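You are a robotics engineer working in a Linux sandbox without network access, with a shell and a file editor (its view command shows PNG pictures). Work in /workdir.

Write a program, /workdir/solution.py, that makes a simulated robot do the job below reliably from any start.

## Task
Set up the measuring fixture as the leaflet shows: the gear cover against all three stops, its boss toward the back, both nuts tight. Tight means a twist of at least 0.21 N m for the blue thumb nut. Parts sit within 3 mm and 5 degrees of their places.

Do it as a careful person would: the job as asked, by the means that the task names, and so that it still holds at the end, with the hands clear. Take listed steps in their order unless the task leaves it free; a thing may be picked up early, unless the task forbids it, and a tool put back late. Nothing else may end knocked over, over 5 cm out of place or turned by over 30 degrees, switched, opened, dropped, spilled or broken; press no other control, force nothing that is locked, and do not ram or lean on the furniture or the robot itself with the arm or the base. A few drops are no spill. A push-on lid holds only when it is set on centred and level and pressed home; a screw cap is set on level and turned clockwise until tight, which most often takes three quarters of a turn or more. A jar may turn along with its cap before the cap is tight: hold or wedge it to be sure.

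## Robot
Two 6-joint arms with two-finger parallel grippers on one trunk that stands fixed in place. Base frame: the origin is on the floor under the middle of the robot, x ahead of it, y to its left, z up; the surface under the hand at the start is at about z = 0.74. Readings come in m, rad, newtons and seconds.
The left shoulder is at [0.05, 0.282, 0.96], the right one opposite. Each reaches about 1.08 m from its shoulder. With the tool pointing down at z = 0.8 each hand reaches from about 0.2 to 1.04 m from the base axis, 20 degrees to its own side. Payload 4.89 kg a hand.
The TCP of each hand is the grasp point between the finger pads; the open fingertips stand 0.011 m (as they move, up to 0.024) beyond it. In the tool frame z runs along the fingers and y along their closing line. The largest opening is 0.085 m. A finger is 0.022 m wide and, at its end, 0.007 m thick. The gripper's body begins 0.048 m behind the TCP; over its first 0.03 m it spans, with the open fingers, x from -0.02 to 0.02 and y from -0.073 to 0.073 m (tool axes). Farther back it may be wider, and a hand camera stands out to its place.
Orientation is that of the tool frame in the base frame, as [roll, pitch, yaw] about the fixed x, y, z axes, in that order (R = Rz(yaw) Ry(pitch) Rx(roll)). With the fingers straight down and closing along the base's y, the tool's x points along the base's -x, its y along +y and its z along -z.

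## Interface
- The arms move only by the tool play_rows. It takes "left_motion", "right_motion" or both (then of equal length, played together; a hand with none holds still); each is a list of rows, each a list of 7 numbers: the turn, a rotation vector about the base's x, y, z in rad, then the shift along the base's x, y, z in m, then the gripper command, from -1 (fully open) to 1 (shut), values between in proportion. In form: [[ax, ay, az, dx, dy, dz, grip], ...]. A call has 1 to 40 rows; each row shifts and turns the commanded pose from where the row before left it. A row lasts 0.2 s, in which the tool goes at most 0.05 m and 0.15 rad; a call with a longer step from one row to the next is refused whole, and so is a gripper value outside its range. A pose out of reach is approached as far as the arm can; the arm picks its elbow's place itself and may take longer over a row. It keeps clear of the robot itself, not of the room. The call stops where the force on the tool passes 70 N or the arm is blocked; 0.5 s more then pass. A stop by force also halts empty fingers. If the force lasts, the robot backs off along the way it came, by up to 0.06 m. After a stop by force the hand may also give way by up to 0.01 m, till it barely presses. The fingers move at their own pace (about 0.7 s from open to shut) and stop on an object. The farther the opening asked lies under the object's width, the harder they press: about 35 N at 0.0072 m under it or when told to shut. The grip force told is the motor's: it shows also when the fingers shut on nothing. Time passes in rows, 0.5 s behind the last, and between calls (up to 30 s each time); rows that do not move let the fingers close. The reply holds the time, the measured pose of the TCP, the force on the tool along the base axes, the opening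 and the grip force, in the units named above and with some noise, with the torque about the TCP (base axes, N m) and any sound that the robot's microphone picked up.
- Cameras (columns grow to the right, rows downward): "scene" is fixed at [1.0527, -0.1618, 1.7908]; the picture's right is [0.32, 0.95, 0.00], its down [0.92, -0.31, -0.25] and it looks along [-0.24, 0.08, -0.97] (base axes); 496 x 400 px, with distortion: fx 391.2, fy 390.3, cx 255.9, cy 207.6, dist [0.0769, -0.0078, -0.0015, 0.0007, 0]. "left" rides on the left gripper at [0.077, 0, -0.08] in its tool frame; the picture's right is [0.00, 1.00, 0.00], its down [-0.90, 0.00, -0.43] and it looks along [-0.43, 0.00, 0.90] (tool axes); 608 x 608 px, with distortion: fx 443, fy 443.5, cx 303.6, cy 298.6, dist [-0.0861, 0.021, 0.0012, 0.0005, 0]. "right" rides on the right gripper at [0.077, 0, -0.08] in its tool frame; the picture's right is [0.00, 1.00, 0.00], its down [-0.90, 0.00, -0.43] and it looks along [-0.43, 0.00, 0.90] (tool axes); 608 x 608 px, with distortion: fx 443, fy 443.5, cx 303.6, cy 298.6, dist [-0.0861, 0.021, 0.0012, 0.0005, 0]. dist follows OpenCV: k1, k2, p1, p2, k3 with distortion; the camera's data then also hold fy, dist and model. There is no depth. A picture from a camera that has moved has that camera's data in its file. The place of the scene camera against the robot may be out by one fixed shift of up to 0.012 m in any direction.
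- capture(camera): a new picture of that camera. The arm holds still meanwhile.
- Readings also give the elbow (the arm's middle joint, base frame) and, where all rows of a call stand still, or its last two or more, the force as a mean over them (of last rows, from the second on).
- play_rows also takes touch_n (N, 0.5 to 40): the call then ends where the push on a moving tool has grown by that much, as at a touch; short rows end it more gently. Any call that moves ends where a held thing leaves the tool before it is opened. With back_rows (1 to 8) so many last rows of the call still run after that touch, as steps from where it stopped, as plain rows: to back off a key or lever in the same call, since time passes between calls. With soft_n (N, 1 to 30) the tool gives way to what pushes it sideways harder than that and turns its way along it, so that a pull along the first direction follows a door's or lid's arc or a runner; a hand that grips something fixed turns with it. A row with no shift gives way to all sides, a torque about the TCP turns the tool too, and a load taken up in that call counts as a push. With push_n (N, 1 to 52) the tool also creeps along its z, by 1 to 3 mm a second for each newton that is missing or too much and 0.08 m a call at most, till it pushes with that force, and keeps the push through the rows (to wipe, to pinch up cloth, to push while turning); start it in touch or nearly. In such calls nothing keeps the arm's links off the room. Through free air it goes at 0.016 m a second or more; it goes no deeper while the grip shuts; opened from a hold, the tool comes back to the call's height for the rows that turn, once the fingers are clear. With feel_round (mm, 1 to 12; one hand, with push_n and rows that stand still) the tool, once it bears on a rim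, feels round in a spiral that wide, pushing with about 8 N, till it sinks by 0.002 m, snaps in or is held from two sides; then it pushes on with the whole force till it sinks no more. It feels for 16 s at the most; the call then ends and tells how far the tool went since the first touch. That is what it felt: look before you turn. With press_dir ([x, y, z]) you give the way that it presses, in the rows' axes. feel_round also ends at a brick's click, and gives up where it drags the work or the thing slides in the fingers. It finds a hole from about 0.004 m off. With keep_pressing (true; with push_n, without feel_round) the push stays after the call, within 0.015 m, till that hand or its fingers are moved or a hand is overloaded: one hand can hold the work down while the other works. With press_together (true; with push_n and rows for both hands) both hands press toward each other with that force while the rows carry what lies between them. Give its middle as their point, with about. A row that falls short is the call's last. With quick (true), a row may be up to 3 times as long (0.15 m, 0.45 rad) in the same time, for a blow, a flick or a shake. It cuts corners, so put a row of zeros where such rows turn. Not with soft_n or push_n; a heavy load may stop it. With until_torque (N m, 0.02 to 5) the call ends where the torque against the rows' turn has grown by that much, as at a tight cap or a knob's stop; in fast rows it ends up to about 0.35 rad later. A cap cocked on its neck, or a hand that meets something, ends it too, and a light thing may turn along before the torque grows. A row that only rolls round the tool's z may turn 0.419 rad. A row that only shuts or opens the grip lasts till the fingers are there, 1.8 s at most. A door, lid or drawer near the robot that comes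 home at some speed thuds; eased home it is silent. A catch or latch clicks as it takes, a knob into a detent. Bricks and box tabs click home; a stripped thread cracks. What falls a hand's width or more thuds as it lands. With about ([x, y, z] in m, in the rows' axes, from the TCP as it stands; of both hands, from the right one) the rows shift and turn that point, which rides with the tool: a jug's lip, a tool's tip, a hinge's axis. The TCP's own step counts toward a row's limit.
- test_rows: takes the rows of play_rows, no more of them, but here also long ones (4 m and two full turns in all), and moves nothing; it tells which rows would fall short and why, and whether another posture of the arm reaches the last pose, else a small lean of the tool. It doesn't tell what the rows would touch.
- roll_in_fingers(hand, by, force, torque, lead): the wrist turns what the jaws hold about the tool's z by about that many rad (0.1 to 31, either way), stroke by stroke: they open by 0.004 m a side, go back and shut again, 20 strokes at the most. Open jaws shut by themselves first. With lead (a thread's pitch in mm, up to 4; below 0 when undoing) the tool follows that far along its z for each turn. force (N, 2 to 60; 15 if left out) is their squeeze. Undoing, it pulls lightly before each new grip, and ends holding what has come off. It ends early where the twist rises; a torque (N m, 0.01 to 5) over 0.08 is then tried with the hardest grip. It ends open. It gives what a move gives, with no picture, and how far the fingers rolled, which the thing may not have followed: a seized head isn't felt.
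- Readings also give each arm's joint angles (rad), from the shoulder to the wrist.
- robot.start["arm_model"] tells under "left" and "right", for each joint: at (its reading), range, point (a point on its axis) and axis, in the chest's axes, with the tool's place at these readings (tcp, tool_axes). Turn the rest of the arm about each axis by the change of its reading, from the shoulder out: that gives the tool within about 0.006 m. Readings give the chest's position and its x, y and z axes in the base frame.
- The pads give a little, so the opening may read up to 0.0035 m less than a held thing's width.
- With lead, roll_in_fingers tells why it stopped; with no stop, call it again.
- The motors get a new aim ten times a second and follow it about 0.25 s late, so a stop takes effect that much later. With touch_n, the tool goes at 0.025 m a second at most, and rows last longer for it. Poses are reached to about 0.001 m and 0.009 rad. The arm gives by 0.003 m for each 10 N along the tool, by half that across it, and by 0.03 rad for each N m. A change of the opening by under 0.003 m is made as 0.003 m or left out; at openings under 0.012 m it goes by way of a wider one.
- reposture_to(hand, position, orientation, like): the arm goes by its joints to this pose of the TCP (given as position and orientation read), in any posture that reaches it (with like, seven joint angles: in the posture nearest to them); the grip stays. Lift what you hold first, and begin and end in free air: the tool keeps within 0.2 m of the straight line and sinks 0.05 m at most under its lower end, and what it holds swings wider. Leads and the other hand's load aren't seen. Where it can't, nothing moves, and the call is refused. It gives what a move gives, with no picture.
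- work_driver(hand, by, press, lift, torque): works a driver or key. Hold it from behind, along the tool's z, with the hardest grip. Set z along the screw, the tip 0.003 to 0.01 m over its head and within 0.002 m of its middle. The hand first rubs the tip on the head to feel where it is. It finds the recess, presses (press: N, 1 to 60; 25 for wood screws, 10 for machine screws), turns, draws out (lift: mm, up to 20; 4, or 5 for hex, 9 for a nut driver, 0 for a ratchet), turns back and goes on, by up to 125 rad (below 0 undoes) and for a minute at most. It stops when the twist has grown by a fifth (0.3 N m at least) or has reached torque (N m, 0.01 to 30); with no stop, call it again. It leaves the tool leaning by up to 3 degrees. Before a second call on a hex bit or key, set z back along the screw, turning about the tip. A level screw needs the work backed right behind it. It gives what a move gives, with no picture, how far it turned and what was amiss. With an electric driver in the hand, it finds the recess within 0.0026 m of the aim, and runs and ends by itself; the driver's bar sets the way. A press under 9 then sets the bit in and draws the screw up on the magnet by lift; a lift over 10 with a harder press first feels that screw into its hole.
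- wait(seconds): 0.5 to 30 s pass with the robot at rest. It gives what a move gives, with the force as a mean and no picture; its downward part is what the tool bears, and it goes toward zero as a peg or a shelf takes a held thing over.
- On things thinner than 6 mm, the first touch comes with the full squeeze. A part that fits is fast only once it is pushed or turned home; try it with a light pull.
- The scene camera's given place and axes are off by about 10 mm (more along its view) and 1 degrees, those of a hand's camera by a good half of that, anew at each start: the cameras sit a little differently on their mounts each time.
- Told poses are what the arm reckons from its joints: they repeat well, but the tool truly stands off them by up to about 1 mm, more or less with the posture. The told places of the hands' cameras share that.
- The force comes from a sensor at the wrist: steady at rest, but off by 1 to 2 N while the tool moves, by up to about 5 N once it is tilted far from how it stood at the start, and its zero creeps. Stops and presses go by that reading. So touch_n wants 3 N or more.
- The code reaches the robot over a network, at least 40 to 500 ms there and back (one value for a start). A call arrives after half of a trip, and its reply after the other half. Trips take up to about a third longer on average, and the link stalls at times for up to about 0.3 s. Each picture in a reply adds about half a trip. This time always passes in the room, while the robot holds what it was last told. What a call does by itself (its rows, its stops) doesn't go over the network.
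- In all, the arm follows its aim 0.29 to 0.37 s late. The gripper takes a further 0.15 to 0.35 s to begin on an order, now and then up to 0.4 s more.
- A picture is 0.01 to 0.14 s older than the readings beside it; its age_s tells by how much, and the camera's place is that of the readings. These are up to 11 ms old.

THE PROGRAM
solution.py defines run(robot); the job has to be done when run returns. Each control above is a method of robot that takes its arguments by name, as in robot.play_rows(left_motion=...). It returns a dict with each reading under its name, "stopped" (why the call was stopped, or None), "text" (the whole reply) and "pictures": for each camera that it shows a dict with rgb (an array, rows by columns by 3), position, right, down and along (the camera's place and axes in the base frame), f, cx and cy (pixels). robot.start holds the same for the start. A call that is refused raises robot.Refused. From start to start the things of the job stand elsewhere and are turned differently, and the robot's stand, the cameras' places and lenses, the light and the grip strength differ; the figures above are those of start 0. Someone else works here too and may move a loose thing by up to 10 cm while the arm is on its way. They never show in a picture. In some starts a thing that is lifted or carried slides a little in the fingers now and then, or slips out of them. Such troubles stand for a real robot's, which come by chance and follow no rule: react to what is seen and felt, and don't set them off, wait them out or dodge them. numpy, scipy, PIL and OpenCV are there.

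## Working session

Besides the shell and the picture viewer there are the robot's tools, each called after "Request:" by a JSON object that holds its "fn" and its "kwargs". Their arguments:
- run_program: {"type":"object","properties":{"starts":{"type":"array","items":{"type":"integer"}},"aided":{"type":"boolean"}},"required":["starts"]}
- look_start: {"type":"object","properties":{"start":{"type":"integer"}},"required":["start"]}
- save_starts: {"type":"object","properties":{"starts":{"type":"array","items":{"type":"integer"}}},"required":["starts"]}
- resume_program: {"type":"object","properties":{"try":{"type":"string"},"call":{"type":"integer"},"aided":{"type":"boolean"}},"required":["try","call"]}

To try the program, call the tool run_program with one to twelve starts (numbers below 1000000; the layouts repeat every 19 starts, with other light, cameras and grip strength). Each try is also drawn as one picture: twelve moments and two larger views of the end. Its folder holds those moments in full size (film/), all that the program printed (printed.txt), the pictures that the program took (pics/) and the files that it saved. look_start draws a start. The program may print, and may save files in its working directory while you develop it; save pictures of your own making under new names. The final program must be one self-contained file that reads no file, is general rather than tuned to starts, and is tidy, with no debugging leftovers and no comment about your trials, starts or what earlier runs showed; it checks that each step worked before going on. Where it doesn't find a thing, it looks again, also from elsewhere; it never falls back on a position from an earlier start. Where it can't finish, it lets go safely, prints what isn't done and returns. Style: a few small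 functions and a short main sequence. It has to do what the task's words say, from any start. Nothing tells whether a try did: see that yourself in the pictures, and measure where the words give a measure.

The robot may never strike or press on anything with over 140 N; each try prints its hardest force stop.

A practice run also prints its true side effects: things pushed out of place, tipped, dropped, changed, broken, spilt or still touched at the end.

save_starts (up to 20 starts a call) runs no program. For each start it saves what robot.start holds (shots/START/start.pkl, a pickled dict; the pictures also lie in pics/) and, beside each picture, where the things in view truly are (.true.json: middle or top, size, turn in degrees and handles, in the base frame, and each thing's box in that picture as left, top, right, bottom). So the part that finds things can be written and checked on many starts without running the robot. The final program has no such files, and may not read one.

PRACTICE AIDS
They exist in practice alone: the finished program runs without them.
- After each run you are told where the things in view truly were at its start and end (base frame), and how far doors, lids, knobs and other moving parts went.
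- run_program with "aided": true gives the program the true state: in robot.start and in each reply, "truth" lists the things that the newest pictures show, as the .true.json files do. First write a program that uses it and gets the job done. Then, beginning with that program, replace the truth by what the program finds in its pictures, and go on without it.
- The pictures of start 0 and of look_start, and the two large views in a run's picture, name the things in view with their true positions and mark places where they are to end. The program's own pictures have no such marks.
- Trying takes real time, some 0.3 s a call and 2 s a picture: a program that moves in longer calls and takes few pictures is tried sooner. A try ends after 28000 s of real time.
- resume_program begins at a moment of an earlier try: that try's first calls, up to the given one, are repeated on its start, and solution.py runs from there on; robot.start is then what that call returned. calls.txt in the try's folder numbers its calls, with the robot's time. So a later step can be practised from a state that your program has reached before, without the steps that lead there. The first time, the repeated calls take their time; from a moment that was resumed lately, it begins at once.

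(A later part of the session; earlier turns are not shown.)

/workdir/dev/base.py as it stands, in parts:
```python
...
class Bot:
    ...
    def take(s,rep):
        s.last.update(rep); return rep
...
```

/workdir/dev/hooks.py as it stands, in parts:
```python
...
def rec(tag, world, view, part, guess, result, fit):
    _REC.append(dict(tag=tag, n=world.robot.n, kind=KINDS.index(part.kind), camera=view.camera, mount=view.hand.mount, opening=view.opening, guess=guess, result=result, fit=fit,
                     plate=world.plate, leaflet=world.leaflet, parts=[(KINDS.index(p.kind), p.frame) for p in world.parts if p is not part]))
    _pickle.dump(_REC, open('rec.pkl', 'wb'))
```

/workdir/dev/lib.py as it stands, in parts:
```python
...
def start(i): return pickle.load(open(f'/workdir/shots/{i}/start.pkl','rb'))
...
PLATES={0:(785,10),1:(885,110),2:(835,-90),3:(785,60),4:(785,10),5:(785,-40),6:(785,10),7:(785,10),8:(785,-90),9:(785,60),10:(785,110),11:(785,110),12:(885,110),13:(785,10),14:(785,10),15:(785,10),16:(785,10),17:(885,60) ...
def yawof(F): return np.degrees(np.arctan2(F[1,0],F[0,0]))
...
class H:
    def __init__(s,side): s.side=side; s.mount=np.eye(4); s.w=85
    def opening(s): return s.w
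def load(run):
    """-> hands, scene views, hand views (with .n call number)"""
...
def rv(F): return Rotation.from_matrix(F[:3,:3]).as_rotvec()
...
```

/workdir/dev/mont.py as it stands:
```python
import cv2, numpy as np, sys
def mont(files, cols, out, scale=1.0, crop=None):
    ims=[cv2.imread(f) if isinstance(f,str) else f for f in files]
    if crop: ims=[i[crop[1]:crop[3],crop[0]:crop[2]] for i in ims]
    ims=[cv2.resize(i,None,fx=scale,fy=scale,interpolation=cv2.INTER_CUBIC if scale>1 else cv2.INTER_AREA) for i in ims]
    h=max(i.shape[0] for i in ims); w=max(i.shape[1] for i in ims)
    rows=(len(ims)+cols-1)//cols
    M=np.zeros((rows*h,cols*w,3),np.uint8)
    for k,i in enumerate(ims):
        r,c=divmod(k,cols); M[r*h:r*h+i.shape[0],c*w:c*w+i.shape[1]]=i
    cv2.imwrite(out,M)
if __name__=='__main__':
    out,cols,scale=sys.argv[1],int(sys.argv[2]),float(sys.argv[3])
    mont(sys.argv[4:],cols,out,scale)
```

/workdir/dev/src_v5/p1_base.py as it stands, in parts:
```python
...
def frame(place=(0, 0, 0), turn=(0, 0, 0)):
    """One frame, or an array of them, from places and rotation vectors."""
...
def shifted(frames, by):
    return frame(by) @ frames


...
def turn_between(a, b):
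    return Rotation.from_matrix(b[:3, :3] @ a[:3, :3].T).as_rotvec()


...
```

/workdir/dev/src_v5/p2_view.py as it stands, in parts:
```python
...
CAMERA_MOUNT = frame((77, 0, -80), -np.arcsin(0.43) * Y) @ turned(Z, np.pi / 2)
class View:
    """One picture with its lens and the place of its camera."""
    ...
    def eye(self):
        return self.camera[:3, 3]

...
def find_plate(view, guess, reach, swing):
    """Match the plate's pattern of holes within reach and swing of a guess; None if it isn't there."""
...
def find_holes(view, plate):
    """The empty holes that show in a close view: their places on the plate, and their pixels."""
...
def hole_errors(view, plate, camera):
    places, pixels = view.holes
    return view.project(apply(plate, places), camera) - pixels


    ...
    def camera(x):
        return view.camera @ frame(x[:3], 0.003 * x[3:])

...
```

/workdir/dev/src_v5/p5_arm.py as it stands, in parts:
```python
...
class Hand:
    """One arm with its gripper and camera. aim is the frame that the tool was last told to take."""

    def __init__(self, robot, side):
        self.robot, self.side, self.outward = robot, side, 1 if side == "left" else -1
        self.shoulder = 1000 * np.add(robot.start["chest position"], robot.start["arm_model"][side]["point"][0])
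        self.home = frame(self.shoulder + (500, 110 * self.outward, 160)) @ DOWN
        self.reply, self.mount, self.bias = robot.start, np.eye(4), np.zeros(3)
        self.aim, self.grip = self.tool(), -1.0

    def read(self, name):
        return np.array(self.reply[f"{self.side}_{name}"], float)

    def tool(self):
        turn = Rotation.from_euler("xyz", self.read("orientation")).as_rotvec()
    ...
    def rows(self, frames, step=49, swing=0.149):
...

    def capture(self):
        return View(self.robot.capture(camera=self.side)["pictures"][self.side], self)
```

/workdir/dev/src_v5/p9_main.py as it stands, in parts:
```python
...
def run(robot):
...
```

```bash
cd /workdir/dev && cat > t_mount.py <<'E'
from lib import *
def info(run,verbose=True):
    k=int(run.split('start')[1]); P0=frame((*PLATES[k%19],764))
    R=pickle.load(open(f'/workdir/runs/{run}/rec.pkl','rb'))
    hs,S,V=load(run)
    mounts={}
    byn={v.n:v for v in V}
    for r in R:
        if r['n'] in byn: mounts.setdefault(byn[r['n']].hand.side,r['mount'])
    P=R[0]['plate']
    print(run,'plate err',P[:3,3]-P0[:3,3],round(yawof(P),2),{s:(m[:3,3].round(1),np.degrees(rv(m)).round(2)) for s,m in mounts.items()})
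    if verbose:
        for v in V[:14]:
            seen=find_plate(v,P0,30,0.05)
            if seen is None: print(v.n,v.hand.side,'no plate'); continue
            v.holes=find_holes(v,seen)
            if len(v.holes[0])<4: print(v.n,v.hand.side,len(v.holes[0])); continue
            c=lambda x: v.told@frame(x[:3],.01*x[3:])
            s=least_squares(lambda x:hole_errors(v,P0,c(x)).ravel(),np.zeros(6))
            print(v.n,v.hand.side,len(v.holes[0]),'pnp',s.x[:3],np.degrees(.01*s.x[3:]),'rms',round(np.sqrt(np.mean(s.fun**2)),2),'eye',v.told[:3,3]-P0[:3,3],'right',v.told[:3,0])
if __name__=='__main__':
    for r in sys.argv[1:]: info(r)
E
python3 t_mount.py 020_start62 017_start43; python3 - <<'E'
import sys; sys.path.insert(0,'/workdir/dev')
from t_mount import *
for d in sorted(glob.glob('/workdir/runs/01[567]_start*')):
    try: info(os.path.basename(d),False)
    except Exception as e: print(d,e)
E
```

```text
020_start62 plate err [-0.45  0.28 -0.7 ] 0.11 {'right': (array([  5.2,   4.3, -20.9]), array([-0.09,  0.19,  0.1 ])), 'left': (array([-1.2, -8.6, -2.1]), array([0.03, 0.56, 0.13]))}
5 right 20 pnp [  4.21   5.19 -21.27] [-0.01  0.18  0.18] rms 0.05 eye [-102.2  -26.3  323.2] right [-0.85  0.49 -0.19]
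7 right no plate
9 right no plate
11 right 14 pnp [  4.32   4.32 -20.83] [-0.02  0.22  0.23] rms 0.02 eye [-74.9  41.  218.8] right [-0.94 -0.15 -0.31]
13 right no plate
15 right 16 pnp [  4.32   5.81 -22.43] [0.03 0.22 0.2 ] rms 0.03 eye [-121.7 -336.4  339.1] right [-0.8   0.59  0.08]
17 right no plate
19 right no plate
22 left 24 pnp [-0.22 -8.56 -2.85] [0.03 0.57 0.24] rms 0.04 eye [-126.    53.7  328.7] right [0.83 0.5  0.23]
24 left 25 pnp [-0.5  -8.3  -2.55] [0.02 0.5  0.24] rms 0.05 eye [ -1.1 -79.4 227.9] right [ 0.5  -0.82 -0.29]
26 left 25 pnp [-0.52 -8.58 -2.64] [-0.04  0.48  0.21] rms 0.04 eye [ 78.3  30.6 230.5] right [ 0.2  -0.98  0.06]
28 left 24 pnp [-0.56 -8.8  -2.7 ] [0.03 0.53 0.22] rms 0.04 eye [-80.2  41.2 218.6] right [ 0.93 -0.11  0.36]
30 left 6 pnp [ 1.13 -8.74 -3.08] [0.07 0.36 0.33] rms 0.03 eye [-51.6 180.2 338.4] right [ 0.99 -0.12  0.05]
32 left 18 pnp [ 0.16 -8.59 -2.96] [0.04 0.53 0.21] rms 0.03 eye [-51.7 360.9 340.1] right [ 0.93  0.37 -0.02]
017_start43 plate err [ 0.49 -0.74  0.05] -0.05 {'right': (array([-1.2, -0.6, -3.2]), array([-0.1 , -0.42, -0.11])), 'left': (array([3.9, 5.2, 3.2]), array([-0.5 , -0.13,  0.24]))}
5 right 26 pnp [-0.44 -0.05 -3.42] [-0.11 -0.4  -0.16] rms 0.05 eye [-73.9 -20.  330.3] right [-0.85  0.49 -0.18]
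7 right 25 pnp [-1.27  0.42 -2.93] [-0.05 -0.48 -0.18] rms 0.05 eye [  2.  -78.7 227.9] right [-0.71 -0.67 -0.23]
9 right 24 pnp [-1.32  0.03 -3.1 ] [-0.05 -0.52 -0.17] rms 0.08 eye [ 80.6  29.  226.6] right [-0.04 -0.99  0.14]
11 right 24 pnp [-0.59  0.07 -3.47] [-0.06 -0.44 -0.12] rms 0.05 eye [-78.7  38.8 217.9] right [-0.94 -0.15 -0.31]
13 right 7 pnp [-2.21 -0.3  -4.04] [-0.09 -0.2  -0.29] rms 0.06 eye [-119.4 -160.6  339.9] right [-0.98  0.13 -0.12]
15 right 17 pnp [-0.24  0.03 -3.33] [-0.12 -0.42 -0.2 ] rms 0.06 eye [-119.5 -340.8  339. ] right [-0.8   0.59  0.08]
17 right 8 pnp [ 1.43  1.64 -8.29] [ 0.22 -0.88 -0.31] rms 0.07 eye [  50.4 -340.5  339.2] right [-0.93  0.37  0.02]
19 right no plate
22 left 24 pnp [3.63 4.49 2.81] [-0.41 -0.08  0.19] rms 0.04 eye [-123.3   53.   329.7] right [0.84 0.49 0.23]
24 left 25 pnp [3.69 5.16 3.64] [-0.55 -0.18  0.22] rms 0.03 eye [  1.2 -81.3 229.8] right [ 0.5  -0.82 -0.29]
26 left 26 pnp [3.13 5.44 3.19] [-0.57 -0.1   0.18] rms 0.04 eye [ 80.4  29.5 230.6] right [ 0.2  -0.98  0.06]
28 left 24 pnp [2.95 4.67 3.02] [-0.46 -0.11  0.22] rms 0.04 eye [-79.8  39.2 219.7] right [ 0.93 -0.11  0.36]
30 left no plate
32 left 21 pnp [2.94 4.22 2.84] [-0.5  -0.11  0.15] rms 0.04 eye [-48.9 359.2 340.1] right [ 0.93  0.37 -0.02]
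015_start22 plate err [-0.2  -0.8  -0.54] -0.01 {'left': (array([ 3.6, -3. ,  3.8]), array([0.03, 0.14, 0.6 ])), 'right': (array([-1.9, -6.6,  3.4]), array([-0.29,  0.09,  0.16]))}
015_start23 plate err [ 0.7  -0.19  0.47] -0.01 {'right': (array([-2.3, -2. , -8. ]), array([-0.11,  0.25, -0.48])), 'left': (array([0.9, 2.5, 4.6]), array([-0.14, -0.17,  0.57]))}
015_start24 plate err [0.49 0.07 0.64] 0.01 {'right': (array([1.3, 3.1, 0.1]), array([-0.01, -0.36,  0.11])), 'left': (array([ 5.2, -3.9,  4.9]), array([ 0.02,  0.27, -0.12]))}
015_start25 plate err [ 0.16  0.58 -0.59] 0.02 {'right': (array([ 0.5,  5.6, 13.2]), array([-0.15, -0.44,  0.07])), 'left': (array([-3. , -2.5,  0.7]), array([ 0.02, -0.03, -0.29]))}
015_start29 plate err [0.65 0.13 1.18] 0.08 {'left': (array([ 9. , -0.3,  7.1]), array([-0.41, -0.25,  0.37])), 'right': (array([-6. , -1.6, -9.6]), array([ 0.26,  0.64, -0.01]))}
015_start32 plate err [-0.31 -0.3  -0.48] 0.04 {'right': (array([ 4.1, -1.9, -5.9]), array([0.57, 0.07, 0.09])), 'left': (array([-0.2, -1. , -2.2]), array([ 0.11,  0.29, -0.06]))}
015_start34 plate err [-0.32 -0.33 -0.46] 0.07 {'right': (array([-1.5, -6. , -0.5]), array([0.1 , 0.14, 0.27])), 'left': (array([ 3.2, -0.2,  6.9]), array([-0.16,  0.2 ,  0.23]))}
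015_start35 plate err [ 0.13 -0.78 -0.32] 0.05 {'right': (array([-3.2,  2.4, -3.4]), array([-0.45, -0.02, -0.23])), 'left': (array([ 3.3, -0.8, -5.6]), array([-0.23, -0.16, -0.11]))}
015_start37 plate err [-0.92  0.12 -1.03] 0.02 {'right': (array([5.2, 5. , 2. ]), array([-0.44, -0.72, -0.15])), 'left': (array([-4.2,  4.5, -5. ]), array([-0.64,  0.24, -0.11]))}
015_start48 plate err [-0.5   0.72 -0.19] 0.04 {'left': (array([0. , 1.7, 0.6]), array([-0.31, -0.22,  0.63])), 'right': (array([-4.2, -3.4,  1. ]), array([-0.16,  0.65,  0.09]))}
015_start49 plate err [-0.28  0.74  1.48] 0.07 {'left': (array([-2.4, -0.8,  5.6]), array([ 0.31, -0.97,  0.05])), 'right': (array([-3.5,  2.7, -9.3]), array([ 0.43, -0.49,  0.09]))}
015_start51 plate err [-0.71 -0.84 -1.28] -0.01 {'right': (array([ 0.4, -4.3, -1.7]), array([ 0.03, -0.14,  0.06])), 'left': (array([2.1, 1.8, 9.6]), array([ 0.18, -0.29, -0.05]))}
016_start38 plate err [-0.31 -0.67 -0.27] 0.01 {'right': (array([4.6, 5. , 3.8]), array([0.15, 0.02, 0.2 ])), 'left': (array([ 0.8, -3.8,  9. ]), array([ 0.19,  0.62, -0.35]))}
016_start39 plate err [ 0.93 -0.17  1.17] 0.05 {'left': (array([ 1.2,  6.1, 10.1]), array([0.49, 0.43, 0.16])), 'right': (array([-0.1, -0.4,  1.2]), array([-0.34, -0.01,  0.01]))}
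016_start40 plate err [ 0.21  1.43 -0.5 ] 0.1 {'right': (array([-2.4, -2.2, -6.9]), array([-0.53, -0.35,  0.3 ])), 'left': (array([0.3, 5. , 5.4]), array([ 0.1 ,  0.52, -0.28]))}
016_start45 plate err [-0.49  0.53 -0.45] -0.01 {'right': (array([ 1.5, -3. , -0.9]), array([-0.48,  0.16, -0.04])), 'left': (array([ 3.3, -0.2, -5. ]), array([ 0.11, -0.92, -0.34]))}
016_start46 plate err [ 0.39 -0.99  0.44] 0.01 {'right': (array([ 3.4, -1.9, -6.7]), array([ 0.03,  0.16, -0.5 ])), 'left': (array([-3.7,  1.7, -4.7]), array([-0.41, -0.06,  0.16]))}
016_start47 plate err [ 0.42 -0.36  0.89] -0.0 {'left': (array([-0.1, -5.1, -4.9]), array([-0.57,  0.5 ,  0.47])), 'right': (array([ 2.6, -1.6, -1.3]), array([0.02, 0.4 , 0.58]))}
016_start50 plate err [ 0.77  0.25 -1.17] 0.02 {'left': (array([ 4.7, -2.5,  9. ]), array([0.17, 0.12, 0.1 ])), 'right': (array([-6.2,  2.5, -6.1]), array([-0.1 , -0.05, -0.99]))}
016_start52 plate err [-0.04 -0.56 -0.18] 0.01 {'right': (array([-4.4, -4.5, -8.6]), array([-0.36, -0.21, -0.24])), 'left': (array([-4.2, -4.1,  1.4]), array([ 0.22, -0.11,  0.16]))}
016_start55 plate err [-0.73 -0.23 -0.01] -0.08 {'left': (array([ 1.5, -0.2, -2.6]), array([-0.05,  0.23,  0.17])), 'right': (array([-1.7, -4. ,  1.5]), array([ 0.08, -0.04, -0.36]))}
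016_start58 plate err [-0.8  -0.22  0.5 ] -0.05 {'left': (array([ 3.4, -3.3, -4.2]), array([ 0.25, -0.11, -0.1 ])), 'right': (array([-0.6,  0.7, -6.8]), array([0.1 , 0.36, 0.12]))}
016_start69 plate err [ 0.13 -0.6  -2.27] -0.12 {'left': (array([4.3, 2.4, 4.3]), array([ 0.04,  0.16, -0.1 ])), 'right': (array([ -0.1,   0.7, -12.1]), array([ 0.87, -0.1 ,  0.3 ]))}
016_start74 plate err [ 0.37  0.04 -0.5 ] -0.03 {'left': (array([-2.5,  4.2, 16.7]), array([-0.42, -0.24,  0.37])), 'right': (array([ 5.8, -1.5, -4.3]), array([ 0.08,  0.19, -0.25]))}
017_start41 plate err [-0.61  0.83 -0.7 ] 0.03 {'left': (array([-3.8, -3. , 10.4]), array([-0.59,  0.21, -0.57])), 'right': (array([ 3.9, -0.9, -6.3]), array([-0.19, -0.1 , -0.27]))}
017_start42 plate err [-0.72  0.94 -0.83] 0.04 {'right': (array([-2.3,  0.5,  1.8]), array([-0.18,  0.05, -0.28])), 'left': (array([-1.3, -0.9,  2.3]), array([-0.07,  0.46,  0.32]))}
017_start43 plate err [ 0.49 -0.74  0.05] -0.05 {'right': (array([-1.2, -0.6, -3.2]), array([-0.1 , -0.42, -0.11])), 'left': (array([3.9, 5.2, 3.2]), array([-0.5 , -0.13,  0.24]))}
017_start44 plate err [-1.11 -0.45 -1.23] 0.02 {'right': (array([-3.1,  4.7,  5.9]), array([-0.45,  0.12,  0.46])), 'left': (array([-3. , -6.9,  4.9]), array([-0.92, -0.06,  0.71]))}
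017_start45 plate err [-0.49  0.47 -0.47] -0.02 {'right': (array([ 1.7, -3. , -1. ]), array([-0.46,  0.16, -0.03])), 'left': (array([ 3.4, -0.2, -5.1]), array([ 0.1 , -0.93, -0.32]))}
017_start53 plate err [-0.7  -0.26  0.07] -0.02 {'right': (array([ 1.9, -3.6,  6.6]), array([ 0.29,  0.54, -0.91])), 'left': (array([ 1.6,  2.7, -0.9]), array([-0.03, -0.11, -0.33]))}
017_start54 plate err [-0.63 -0.22 -0.36] 0.07 {'right': (array([ 2.4,  1.9, 10.3]), array([0.06, 0.41, 0.27])), 'left': (array([ 1.9, -1.9,  8.1]), array([-0.58, -0.58,  0.22]))}
017_start56 plate err [ 0.52 -0.24  0.82] 0.01 {'right': (array([-2.2, -4.6,  4.4]), array([ 0.09,  0.09, -0.23])), 'left': (array([4.3, 1.7, 6.7]), array([ 0.71,  0.44, -0.24]))}
017_start57 plate err [0.1  0.66 0.11] 0.02 {'right': (array([ -0.1,  -1.6, -12.1]), array([-0.23,  0.49,  0.35])), 'left': (array([-1.5, -0.2, -3.4]), array([ 0.05, -0.2 ,  0.34]))}
017_start59 plate err [-0.38  0.21 -0.33] 0.04 {'right': (array([ 6.6, -2.1,  0.6]), array([0.33, 0.66, 0.  ])), 'left': (array([ 1.2,  1.3, 12.6]), array([-0.03,  0.24, -0.12]))}
017_start60 plate err [0.51 0.35 0.44] 0.02 {'left': (array([0.9, 4.9, 2.6]), array([-0.1 ,  0.25, -0.49])), 'right': (array([1.7, 4.3, 3.6]), array([0.02, 0.1 , 0.35]))}
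017_start61 plate err [-0.25  0.56 -0.39] 0.02 {'right': (array([-0.6,  2.1,  5.7]), array([ 0.07, -0.01, -0.14])), 'left': (array([-6.2, -4.1, -4.3]), array([-0.19,  0.16, -0.09]))}
```

```bash
cd /workdir/dev && python3 - <<'E'
from lib import *
def told(run):
    log=pickle.load(open(f'/workdir/runs/{run}/log.pkl','rb')); out={}; last=None
    for n,name,kw,rep in log:
        if name=='capture' and kw['camera']!='scene':
            c=kw['camera']; P=rep['picture']
            T=frame(1000*np.array(last[c+'_position']),Rotation.from_euler('xyz',last[c+'_orientation']).as_rotvec())
            C=frame(np.multiply(P['position'],1000),Rotation.from_matrix(np.array([P['right'],P['down'],P['along']]).T).as_rotvec())
            M=inv(T)@C; out.setdefault(c,[]).append(np.r_[M[:3,3],np.degrees(turn_between(CAMERA_MOUNT,M)),P['f']])
        elif name!='capture': last=rep
    return {c:np.median(v,0).round(1) for c,v in out.items()}
for r in ['020_start62','017_start43','017_start41','016_start74','015_start25']: print(r,told(r))
E
grep -v capture ../runs/017_start43/trace.txt | sed -n 28,62p | cut -c1-170
```

```text
020_start62 {'right': array([ 74. ,   0.5, -73.2,   0. ,  -0. ,  -0. , 443. ]), 'left': array([ 77.2,  -0.2, -80.2,   0. ,  -0. ,  -0. , 443. ])}
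017_start43 {'right': array([ 76.5,  -0.4, -79.8,   0. ,  -0. ,  -0.1, 443. ]), 'left': array([ 76.4,   0.6, -80.2,   0. ,   0. ,  -0.1, 443. ])}
017_start41 {'right': array([ 76.7,   0.6, -79.8,   0. ,   0. ,  -0. , 443. ]), 'left': array([ 77.7,   0.2, -80.3,   0. ,  -0. ,  -0. , 443. ])}
016_start74 {'right': array([ 76.7,  -0.2, -79.9,   0. ,   0. ,   0.1, 443. ]), 'left': array([ 76.5,  -0.1, -80.3,   0. ,   0. ,   0. , 443. ])}
015_start25 {'right': array([ 76.3,   0. , -79.9,   0. ,  -0.1,   0. , 443. ]), 'left': array([ 77.6,  -0.5, -80.3,  -0. ,  -0. ,   0. , 443. ])}
found thumb nut [ 70.26 190.2   -7.24] [-0. -0.  1.] 0.91 6 0.3
PLAN rest peg right 3.0 16 30 [ 0. -0. -1.] [ 14.98 -30.01   0.  ]
#33 t=75.5 r 1  p [ 558.5 -528.7 1120.1] F [0.1, -0.2, -0.3] [0.03, 0.02, 0.01] w 30.1  
#34 t=78.6 l 11  p [ 559.   530.  1119.3] F [0.4, 0.1, 0.2] [0.0, 0.05, 0.01] w 85.1  
#35 t=81.6 r 11  p [ 804.3 -329.8  832.8] F [0.0, -0.7, -0.2] [0.1, 0.01, 0.0] w 30.1  
check rest peg 0.86 1 [-0.48  0.05 -0.11] [-0.03 -0.12 -0.13]
#37 t=84.8 r 10 {'touch_n': 6} p [ 804.3 -330.   788.9] F [-0.2, -0.2, -0.1] [0.03, -0.03, 0.02] w 30.1  
#38 t=86.2 r 1  p [ 804.4 -330.   789.1] F [-0.2, -0.3, 0.7] [0.05, -0.03, 0.01] w 16.0  
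#39 t=90.1 r 15  p [800.6 -69.9 822.3] F [-0.4, -0.4, 0.1] [0.05, -0.06, 0.02] w 16.0  
held rest peg [ 0.29 -0.2   0.22] [-0.01 -0.16 -0.  ]
#41 t=92.0 r 3  p [799.5 -70.3 822.6] F [0.3, 0.1, -0.5] [-0.01, 0.04, 0.0] w 16.0  
held rest peg [-0.06  0.04  0.13] [-0.   -0.14 -0.  ]
#43 t=95.5 r 10 {'touch_n': 6} p [800.1 -69.6 793.1] F [-0.4, -0.2, 1.1] [0.12, 0.0, 0.01] w 16.0 stopped in row 10 (right hand): the force on the tool changed by as much
lowered 0.8
#44 t=96.9 r 1  p [800.2 -70.7 792.9] F [-0.1, -0.6, 0.0] [0.07, 0.0, 0.01] w 24.8  
#45 t=98.5 r 4  p [800.4 -70.6 837.8] F [-0.2, -0.5, -1.0] [0.06, -0.03, -0.01] w 24.8  
check rest peg 0.93 1 [-0.02 -0.13 -0.03] [-0.02  0.01  0.28]
PLAN rest peg right 3.0 16 30 [-0. -0. -1.] [15.02 29.99  0.  ]
#47 t=100.4 r 1  p [800.3 -70.6 837.5] F [-0.4, -0.3, -1.3] [0.04, -0.05, 0.0] w 29.6  
#48 t=103.6 r 12  p [ 710.6 -364.6  833.6] F [0.0, -0.3, 0.3] [0.05, 0.02, 0.01] w 29.6  
check rest peg 0.96 1 [ 0.2   0.12 -0.07] [-0.03 -0.02  0.05]
#50 t=107.0 r 11 {'touch_n': 6} p [ 711.3 -364.5  788.2] F [-0.2, -0.5, 0.3] [0.08, -0.02, 0.02] w 29.6  
#51 t=108.7 r 1  p [ 711.3 -364.5  788.2] F [-0.4, -1.0, 0.4] [0.13, 0.01, 0.01] w 16.0  
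#52 t=112.3 r 14  p [799.4  -9.7 821.6] F [-0.1, -0.3, -0.4] [0.03, 0.0, -0.01] w 16.0  
held rest peg [-0.36 -0.2  -0.03] [-0.01 -0.01 -0.  ]
#54 t=114.2 r 3  p [800.5  -9.4 821.9] F [-0.3, -0.4, -0.6] [0.06, -0.04, 0.0] w 16.0  
held rest peg [-0.01 -0.04  0.06] [-0.01 -0.05 -0.  ]
#56 t=117.4 r 10 {'touch_n': 6} p [799.8  -9.3 792.1] F [-0.9, -0.1, 1.4] [0.02, -0.06, 0.01] w 16.0  
lowered 0.0
#57 t=118.8 r 1  p [799.8  -9.4 791.1] F [-0.3, 0.1, 0.1] [-0.01, -0.04, 0.01] w 24.0  
#58 t=120.5 r 4  p [799.6  -9.4 836.1] F [-0.7, -0.2, -1.0] [0.02, -0.09, -0.01] w 24.0  
check rest peg 0.8 1 [-0.05  0.05 -0.03] [-0.   -0.07  0.27]
PLAN rest peg right 25.8 30 38 [ 0.    0.26 -0.97] [-120.06  -78.9    -8.  ]
#60 t=125.3 r 1  p [799.6  -9.4 836.1] F [-0.4, -0.1, -1.0] [0.02, -0.06, -0.01] w 38.1  
#61 t=131.1 r 25  p [ 593.1 -223.4  813.9] F [0.8, 0.1, -0.5] [0.03, 0.12, 0.03] w 38.1  
```

```bash
cd /workdir/dev && python3 - <<'E'
from lib import *
def M_of(rep,P,c):
    T=frame(1000*np.array(rep[c+'_position']),Rotation.from_euler('xyz',rep[c+'_orientation']).as_rotvec())
    C=frame(np.multiply(P['position'],1000),Rotation.from_matrix(np.array([P['right'],P['down'],P['along']]).T).as_rotvec())
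    M=inv(T)@C; return np.r_[M[:3,3],np.degrees(turn_between(CAMERA_MOUNT,M))]
for d in sorted(glob.glob('/workdir/shots/*'),key=lambda d:int(os.path.basename(d))):
    s=start(os.path.basename(d)); print(os.path.basename(d),[M_of(s,s['pictures'][c],c).round(2) for c in('right','left')])
log=pickle.load(open('/workdir/runs/020_start62/log.pkl','rb'))
print([ (n,list(rep)) for n,name,kw,rep in log if name=='capture'][1])
for run in ['020_start62','017_start43']:
    log=pickle.load(open(f'/workdir/runs/{run}/log.pkl','rb')); out={}; out2={}
    for n,name,kw,rep in log:
        if name=='capture' and kw['camera']!='scene':
            c=kw['camera']; out.setdefault(c,[]).append(M_of(last,rep['picture'],c))
            if c+'_position' in rep: out2.setdefault(c,[]).append(M_of(rep,rep['picture'],c))
        elif name!='capture': last=rep
    for o in (out,out2):
        for c,v in o.items(): print(run,c,np.mean(v,0),np.std(v,0))
E
grep -n "CAMERA_MOUNT\|\.mount\|\.bias" src/*.py
```

```text
0 [array([ 76.2 ,   0.91, -79.6 ,  -0.03,   0.05,  -0.02]), array([ 78.1 ,   0.94, -80.4 ,  -0.01,   0.04,  -0.  ])]
1 [array([ 77.74,  -0.44, -80.16,   0.03,   0.04,   0.  ]), array([ 76.86,  -1.  , -80.25,   0.05,  -0.01,   0.02])]
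2 [array([ 78.3 ,  -0.22, -79.7 ,  -0.09,  -0.03,   0.1 ]), array([ 76.86,  -1.23, -80.25,  -0.03,  -0.06,   0.09])]
3 [array([ 77.5 ,  -1.1 , -79.6 ,   0.14,  -0.07,  -0.02]), array([ 75.8 ,  -0.59, -80.2 ,   0.05,  -0.08,  -0.03])]
4 [array([ 77.8 ,   0.26, -80.  ,   0.  ,  -0.04,   0.07]), array([ 77.  ,  -0.92, -80.3 ,   0.03,  -0.04,   0.01])]
5 [array([ 76.44,  -0.27, -79.95,  -0.06,   0.03,   0.02]), array([ 76.2 ,   0.47, -79.8 ,   0.03,   0.  ,   0.02])]
6 [array([ 76.7 ,  -0.8 , -79.8 ,  -0.05,  -0.06,   0.02]), array([ 75.8 ,   0.18, -80.3 ,   0.01,  -0.13,   0.02])]
7 [array([ 76.1 ,  -0.13, -79.9 ,  -0.07,  -0.02,   0.09]), array([ 76.36,   1.25, -80.15,  -0.02,  -0.05,   0.04])]
8 [array([ 77.2 ,   0.7 , -79.9 ,   0.05,   0.06,   0.03]), array([ 77.6 ,  -1.01, -80.  ,  -0.01,   0.05,  -0.02])]
9 [array([ 76.3 ,  -0.13, -79.7 ,  -0.  ,  -0.03,  -0.09]), array([ 76.36,   0.9 , -80.05,   0.09,  -0.01,  -0.15])]
10 [array([ 77.1 ,  -1.07, -79.7 ,  -0.07,  -0.03,   0.06]), array([ 75.9 ,  -0.6 , -80.3 ,   0.  ,  -0.06,   0.05])]
11 [array([ 77.4 ,   0.98, -79.6 ,  -0.05,  -0.06,   0.02]), array([ 78.06,  -0.4 , -80.24,  -0.04,  -0.12,  -0.01])]
12 [array([ 77.66,  -0.12, -79.74,   0.06,  -0.11,   0.01]), array([ 76.6 ,  -1.16, -80.  ,   0.06,  -0.05,  -0.04])]
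13 [array([ 77.8 ,  -0.77, -79.9 ,   0.09,   0.01,  -0.07]), array([ 76.14,  -1.01, -80.25,   0.12,  -0.01,  -0.04])]
14 [array([ 76.34,   0.44, -79.46,   0.12,   0.02,   0.01]), array([ 77.8 ,   0.61, -80.1 ,   0.1 ,   0.03,  -0.06])]
15 [array([ 78.2 ,  -0.1 , -79.8 ,   0.03,  -0.01,  -0.03]), array([ 77.  ,  -1.32, -80.4 ,   0.05,  -0.03,   0.03])]
16 [array([ 76.5 ,   1.09, -80.  ,   0.03,  -0.1 ,  -0.05]), array([ 78.2 ,   0.4 , -80.3 ,  -0.01,  -0.04,  -0.08])]
17 [array([ 77.9 ,   0.  , -79.8 ,   0.01,  -0.02,  -0.03]), array([ 77.1 ,  -1.18, -80.5 ,   0.05,  -0.03,  -0.07])]
18 [array([ 75.96,   0.47, -80.13,  -0.01,  -0.04,   0.1 ]), array([ 77.23,   1.43, -80.35,   0.09,   0.07,   0.06])]
(5, ['stopped', 'taken', 'truth', 'picture'])
020_start62 right [ 73.92   0.37 -73.21   0.01  -0.02  -0.01] [0.47 0.47 0.27 0.04 0.04 0.04]
020_start62 left [ 77.09  -0.21 -80.21   0.03  -0.03  -0.01] [0.68 0.44 0.47 0.04 0.04 0.03]
017_start43 right [ 76.79  -0.14 -79.75   0.02  -0.    -0.07] [0.6  0.63 0.35 0.07 0.06 0.05]
017_start43 left [ 76.66   0.35 -80.22   0.02   0.    -0.07] [0.71 0.79 0.38 0.07 0.07 0.04]
src/p2_view.py:5:CAMERA_MOUNT = frame((77, 0, -80), -np.arcsin(0.43) * Y) @ turned(Z, np.pi / 2)
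src/p2_view.py:14:        self.camera = self.told @ hand.mount if hand else self.told
src/p2_view.py:29:        return self.camera @ inv(CAMERA_MOUNT @ self.hand.mount)
src/p2_view.py:132:        hand.mount = mounts[hand]
src/p2_view.py:134:        view.camera = view.told @ view.hand.mount
src/p3_kinds.py:55:        return 1 - unit((grasp.frame @ CAMERA_MOUNT)[:3, 3] - 35 * Z)[2] ** 2
src/p5_arm.py:127:        self.reply, self.mount, self.bias = robot.start, np.eye(4), np.zeros(3)
src/p5_arm.py:135:        return frame(1000 * self.read("position") + self.bias, turn)
src/p6_world.py:53:        hand.bias += view.tool[:3, 3] - hand.tool()[:3, 3]
src/p6_world.py:62:        tools = tools @ inv(CAMERA_MOUNT)
```

```bash
cd /workdir/dev && python3 - <<'E'
from lib import *
def data(run):
    log=pickle.load(open(f'/workdir/runs/{run}/log.pkl','rb')); out={}
    for n,name,kw,rep in log:
        if name=='capture' and kw['camera']!='scene':
            c=kw['camera']; P=rep['picture']
            T=frame(1000*np.array(last[c+'_position']),Rotation.from_euler('xyz',last[c+'_orientation']).as_rotvec())
            C=frame(np.multiply(P['position'],1000),Rotation.from_matrix(np.array([P['right'],P['down'],P['along']]).T).as_rotvec())
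            out.setdefault(c,[]).append((n,T,C))
        elif name!='capture': last=rep
    return out
res=[]
for d in sorted(glob.glob('/workdir/runs/01[567]_start*'))+['/workdir/runs/020_start62']:
    run=os.path.basename(d)
    for c,v in data(run).items():
        dev=np.array([(inv(T)@C)[:3,3]-(77,0,-80) for n,T,C in v]); sv=np.array([n<=33 for n,T,C in v])
        A=np.vstack([np.c_[np.eye(3),T[:3,:3].T] for n,T,C in v])
        x=np.linalg.lstsq(A,dev.ravel(),rcond=None)[0]; r=(dev.ravel()-A@x).reshape(-1,3)
        res.append(np.r_[dev[sv].mean(0),x,r.std(0)])
        if len(res)<9 or '62' in run: print(run,c,len(v),'survey mean',dev[sv].mean(0),'m',x[:3],'b',x[3:],'res',r.std(0),'raw',dev.std(0))
res=np.array(res[:-2]); print('mean',res.mean(0)); print('sd',res.std(0)); print('max',np.abs(res).max(0))
for n,T,C in data('017_start43')['right'][:22]: print(n,T[:3,3],(C@inv(CAMERA_MOUNT))[:3,3]-T[:3,3])
E
```

```text
015_start22 right 31 survey mean [0.24 0.47 0.23] m [-0.05 -0.01  0.  ] b [-0.75 -0.51 -0.2 ] res [0.2  0.17 0.23] raw [0.56 0.63 0.33]
015_start22 left 37 survey mean [-0.45  0.5  -0.39] m [-0.04 -0.01  0.18] b [ 0.54 -0.93  0.42] res [0.19 0.21 0.2 ] raw [0.69 0.7  0.33]
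015_start23 right 35 survey mean [0.63 0.14 0.42] m [-0.05  0.04 -0.04] b [ 0.06 -1.07 -0.18] res [0.17 0.19 0.2 ] raw [0.67 0.66 0.33]
015_start23 left 29 survey mean [ 0.09  1.12 -0.17] m [-0.13  0.05  0.14] b [ 1.29 -0.13  0.48] res [0.17 0.18 0.19] raw [0.9  0.9  0.27]
015_start24 right 41 survey mean [ 0.38 -0.31  0.4 ] m [-0.06  0.    0.15] b [ 0.49 -0.65 -0.02] res [0.12 0.16 0.16] raw [0.56 0.53 0.31]
015_start24 left 30 survey mean [0.55 0.61 0.09] m [-0.04 -0.   -0.01] b [0.84 0.48 0.21] res [0.17 0.16 0.17] raw [0.63 0.53 0.31]
015_start25 right 46 survey mean [-0.7  -0.34 -0.08] m [-0.09  0.03  0.11] b [ 0.47  0.78 -0.06] res [0.17 0.24 0.22] raw [0.45 0.63 0.33]
015_start25 left 36 survey mean [ 0.16 -0.92 -0.18] m [-0.12  0.02  0.1 ] b [-1.    0.64  0.37] res [0.22 0.2  0.17] raw [0.67 0.84 0.32]
020_start62 right 130 survey mean [-3.34  0.68  6.6 ] m [-3.25  0.    6.71] b [-0.73  0.19 -0.1 ] res [0.17 0.17 0.19] raw [0.47 0.47 0.27]
020_start62 left 22 survey mean [-0.62  0.05 -0.44] m [-0.14  0.1   0.22] b [-0.3  -0.93  0.41] res [0.22 0.16 0.16] raw [0.68 0.44 0.47]
mean [-0.08  0.07 -0.08 -0.08  0.01  0.09 -0.06 -0.08  0.14  0.18  0.19  0.2 ]
sd [0.5  0.56 0.32 0.04 0.03 0.11 0.75 0.73 0.26 0.03 0.03 0.03]
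max [0.9  1.12 0.76 0.16 0.11 0.29 1.32 1.31 0.59 0.27 0.28 0.28]
5 [752.7 -21.9 999.1] [ 0.58 -0.61 -0.42]
7 [761.5 -59.8 900.8] [ 0.4  -0.73 -0.09]
9 [798.1 -20.  902.6] [ 0.37 -0.7   0.09]
11 [737.8  16.1 877.2] [ 0.68 -0.41 -0.22]
13 [ 679.3 -192.6  994. ] [ 0.32 -0.49  0.01]
15 [ 694.3 -327.3 1010. ] [ 0.52 -0.8  -0.23]
17 [ 856.5 -321.9 1010.8] [ 0.46 -0.78  0.09]
19 [ 841.1 -192.3  992.8] [ 0.14 -0.74 -0.17]
36 [ 804.3 -329.8  832.8] [ 0.59 -0.83 -0.13]
40 [800.6 -69.9 822.3] [ 0.58 -0.98 -0.04]
42 [799.5 -70.3 822.6] [ 0.76 -0.6  -0.01]
46 [800.4 -70.6 837.8] [ 0.58 -0.76 -0.24]
49 [ 710.6 -364.6  833.6] [ 1.4  -0.64  0.18]
53 [799.4  -9.7 821.6] [ 0.67 -0.61 -0.  ]
55 [800.5  -9.4 821.9] [ 0.72 -0.52 -0.38]
59 [799.6  -9.4 836.1] [ 0.59 -0.8  -0.2 ]
62 [ 593.1 -223.4  813.9] [ 0.32 -0.55  0.14]
66 [ 667.8 -115.8  809.1] [ 0.9  -0.46 -0.41]
70 [ 666.4 -116.1  821.9] [ 0.48 -0.59 -0.21]
73 [664.5 -92.5 818.5] [ 0.41 -0.96 -0.28]
77 [757.4 -28.  820.5] [ 0.68 -0.69 -0.18]
80 [757.2 -27.2 790.4] [ 0.81 -0.59 -0.12]
```

Request:
{"fn": "save_starts", "kwargs": {"starts": [1000,1001,1002,1003,1004,1005,1006,1007,1008,1009,1010,1011,1012,1013,1014,1015,1016,1017,1018,62]}}

```text
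shots/1000: start.pkl, pics/000_scene.true.json, pics/000_right.true.json, pics/000_left.true.json
shots/1001: start.pkl, pics/000_scene.true.json, pics/000_right.true.json, pics/000_left.true.json
shots/1002: start.pkl, pics/000_scene.true.json, pics/000_right.true.json, pics/000_left.true.json
shots/1003: start.pkl, pics/000_scene.true.json, pics/000_right.true.json, pics/000_left.true.json
shots/1004: start.pkl, pics/000_scene.true.json, pics/000_right.true.json, pics/000_left.true.json
shots/1005: start.pkl, pics/000_scene.true.json, pics/000_right.true.json, pics/000_left.true.json
shots/1006: start.pkl, pics/000_scene.true.json, pics/000_right.true.json, pics/000_left.true.json
shots/1007: start.pkl, pics/000_scene.true.json, pics/000_right.true.json, pics/000_left.true.json
shots/1008: start.pkl, pics/000_scene.true.json, pics/000_right.true.json, pics/000_left.true.json
shots/1009: start.pkl, pics/000_scene.true.json, pics/000_right.true.json, pics/000_left.true.json
shots/1010: start.pkl, pics/000_scene.true.json, pics/000_right.true.json, pics/000_left.true.json
shots/1011: start.pkl, pics/000_scene.true.json, pics/000_right.true.json, pics/000_left.true.json
shots/1012: start.pkl, pics/000_scene.true.json, pics/000_right.true.json, pics/000_left.true.json
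shots/1013: start.pkl, pics/000_scene.true.json, pics/000_right.true.json, pics/000_left.true.json
shots/1014: start.pkl, pics/000_scene.true.json, pics/000_right.true.json, pics/000_left.true.json
shots/1015: start.pkl, pics/000_scene.true.json, pics/000_right.true.json, pics/000_left.true.json
shots/1016: start.pkl, pics/000_scene.true.json, pics/000_right.true.json, pics/000_left.true.json
shots/1017: start.pkl, pics/000_scene.true.json, pics/000_right.true.json, pics/000_left.true.json
shots/1018: start.pkl, pics/000_scene.true.json, pics/000_right.true.json, pics/000_left.true.json
shots/62: start.pkl, pics/000_scene.true.json, pics/000_right.true.json, pics/000_left.true.json
```

```bash
cd /workdir/dev && cat > t_rig.py <<'E'
from lib import *
def M_of(rep,P,c):
    T=frame(1000*np.array(rep[c+'_position']),Rotation.from_euler('xyz',rep[c+'_orientation']).as_rotvec())
    C=frame(np.multiply(P['position'],1000),Rotation.from_matrix(np.array([P['right'],P['down'],P['along']]).T).as_rotvec())
    M=inv(T)@C; return np.r_[M[:3,3]-(77,0,-80),np.degrees(turn_between(CAMERA_MOUNT,M))]
A=[]
for d in sorted(glob.glob('/workdir/shots/*'),key=lambda d:int(os.path.basename(d))):
    k=os.path.basename(d); s=start(k)
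    for c in('right','left'):
        m=M_of(s,s['pictures'][c],c); A.append(m); P=s['pictures'][c]
        if norm(m[:3])>1.6 or norm(m[3:])>0.25 or P['f']!=443 or P['rgb'].shape!=(608,608,3): print(k,c,m,P['f'],P['rgb'].shape)
print(len(A),np.std(A,0))
print({(tuple(np.round(start(os.path.basename(d))['chest position'],2)),tuple(np.round(start(os.path.basename(d))['arm_model']['left']['point'][0],3))) for d in glob.glob('/workdir/shots/*')})
E
python3 t_rig.py; python3 - <<'E'
import sys; sys.path.insert(0,'/workdir/dev')
from lib import *
out=[]
for d in sorted(glob.glob('/workdir/runs/01[567]_start*'))+['/workdir/runs/020_start62']:
    log=pickle.load(open(d+'/log.pkl','rb')); rows={}; est={}
    for n,name,kw,rep in log:
        if name=='capture' and kw['camera']!='scene':
            c=kw['camera']; P=rep['picture']
            T=frame(1000*np.array(last[c+'_position']),Rotation.from_euler('xyz',last[c+'_orientation']).as_rotvec())
            rows[c]=np.vstack([rows.get(c,0.5*np.eye(3,7,3)),np.c_[T[:3,:3],np.eye(3),np.multiply(P['position'],1000)-T[:3,3]]])
            m=np.linalg.lstsq(rows[c][:,:6],rows[c][:,6],rcond=None)[0][:3]-(77,0,-80)
            if n<=33: est[c,0]=m
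            est[c,1]=m
        elif name!='capture': last=rep
    if '62' in d: print(est)
    else: out+=[np.r_[est[c,0],est[c,1]] for c in rows]
out=np.array(out); print(out.mean(0),out.std(0),np.abs(out).max(0))
E
```

```text
62 right [-2.6   0.25  7.1   0.05 -0.02  0.03] 443.0 (608, 608, 3)
1016 left [ 0.1  -1.57 -0.3  -0.02 -0.13 -0.11] 443.0 (608, 608, 3)
78 [0.79 0.77 0.85 0.06 0.06 0.06]
{((np.float64(-0.0), np.float64(0.0), np.float64(0.96)), (np.float64(0.06), np.float64(0.42), np.float64(0.0)))}
{('right', 0): array([-3.23,  0.23,  6.9 ]), ('right', 1): array([-3.25,  0.01,  6.71]), ('left', 0): array([-0.09, -0.02, -0.18]), ('left', 1): array([-0.13,  0.1 ,  0.19])}
[-0.09  0.04  0.03 -0.08  0.02  0.08] [0.12 0.11 0.22 0.04 0.03 0.1 ] [0.42 0.35 0.52 0.16 0.12 0.28]
```

```bash
cd /workdir && python3 - <<'E'
def sub(p, pairs):
    s=open(p).read()
    for a,b in pairs:
        assert s.count(a)==1,(p,a,s.count(a))
        s=s.replace(a,b)
    open(p,'w').write(s)
sub('dev/src/p2_view.py',[("return self.camera @ inv(CAMERA_MOUNT @ self.hand.mount)","return self.camera @ inv(self.hand.rig @ self.hand.mount)")])
sub('dev/src/p5_arm.py',[
('''    """One arm with its gripper and camera. aim is the frame that the tool was last told to take."""
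''','''    """One arm with its gripper and camera.

    aim is the frame that the tool was last told to take. rig is the camera's told frame in the tool's,
    and mount its true frame in the told one.
    """
'''),
("""        self.reply, self.mount, self.bias = robot.start, np.eye(4), np.zeros(3)
""","""        self.rig, self.mount, self.rig_rows = CAMERA_MOUNT.copy(), np.eye(4), 0.5 * np.eye(3, 7, 3)
        self.reply, self.bias = robot.start, np.zeros(3)
"""),
("""    def capture(self):
        return View(self.robot.capture(camera=self.side)["pictures"][self.side], self)
""",'''    def fit_rig(self, camera):
        """Fit the camera's told place on the tool to all pictures so far, beside a small shift in the base's axes."""
        tool = shifted(self.tool(), -self.bias)
        self.rig_rows = np.vstack([self.rig_rows, np.c_[tool[:3, :3], np.eye(3), camera[:3, 3] - tool[:3, 3]]])
        self.rig[:3, 3] = np.linalg.lstsq(self.rig_rows[:, :6], self.rig_rows[:, 6], rcond=None)[0][:3]

    def capture(self):
        view = View(self.robot.capture(camera=self.side)["pictures"][self.side], self)
        self.fit_rig(view.told)
        return view
''')])
sub('dev/lib.py',[("s.mount=np.eye(4); s.w=85","s.mount=np.eye(4); s.w=85; s.rig=CAMERA_MOUNT")])
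E
python3 dev/build.py && python3 dev/lint.py; python3 dev/build.py hooks.py exp_full.py
```

```text
1598 lines
unused arg blueness r
size refine 25
size find_parts 29
163 functions
1655 lines
```

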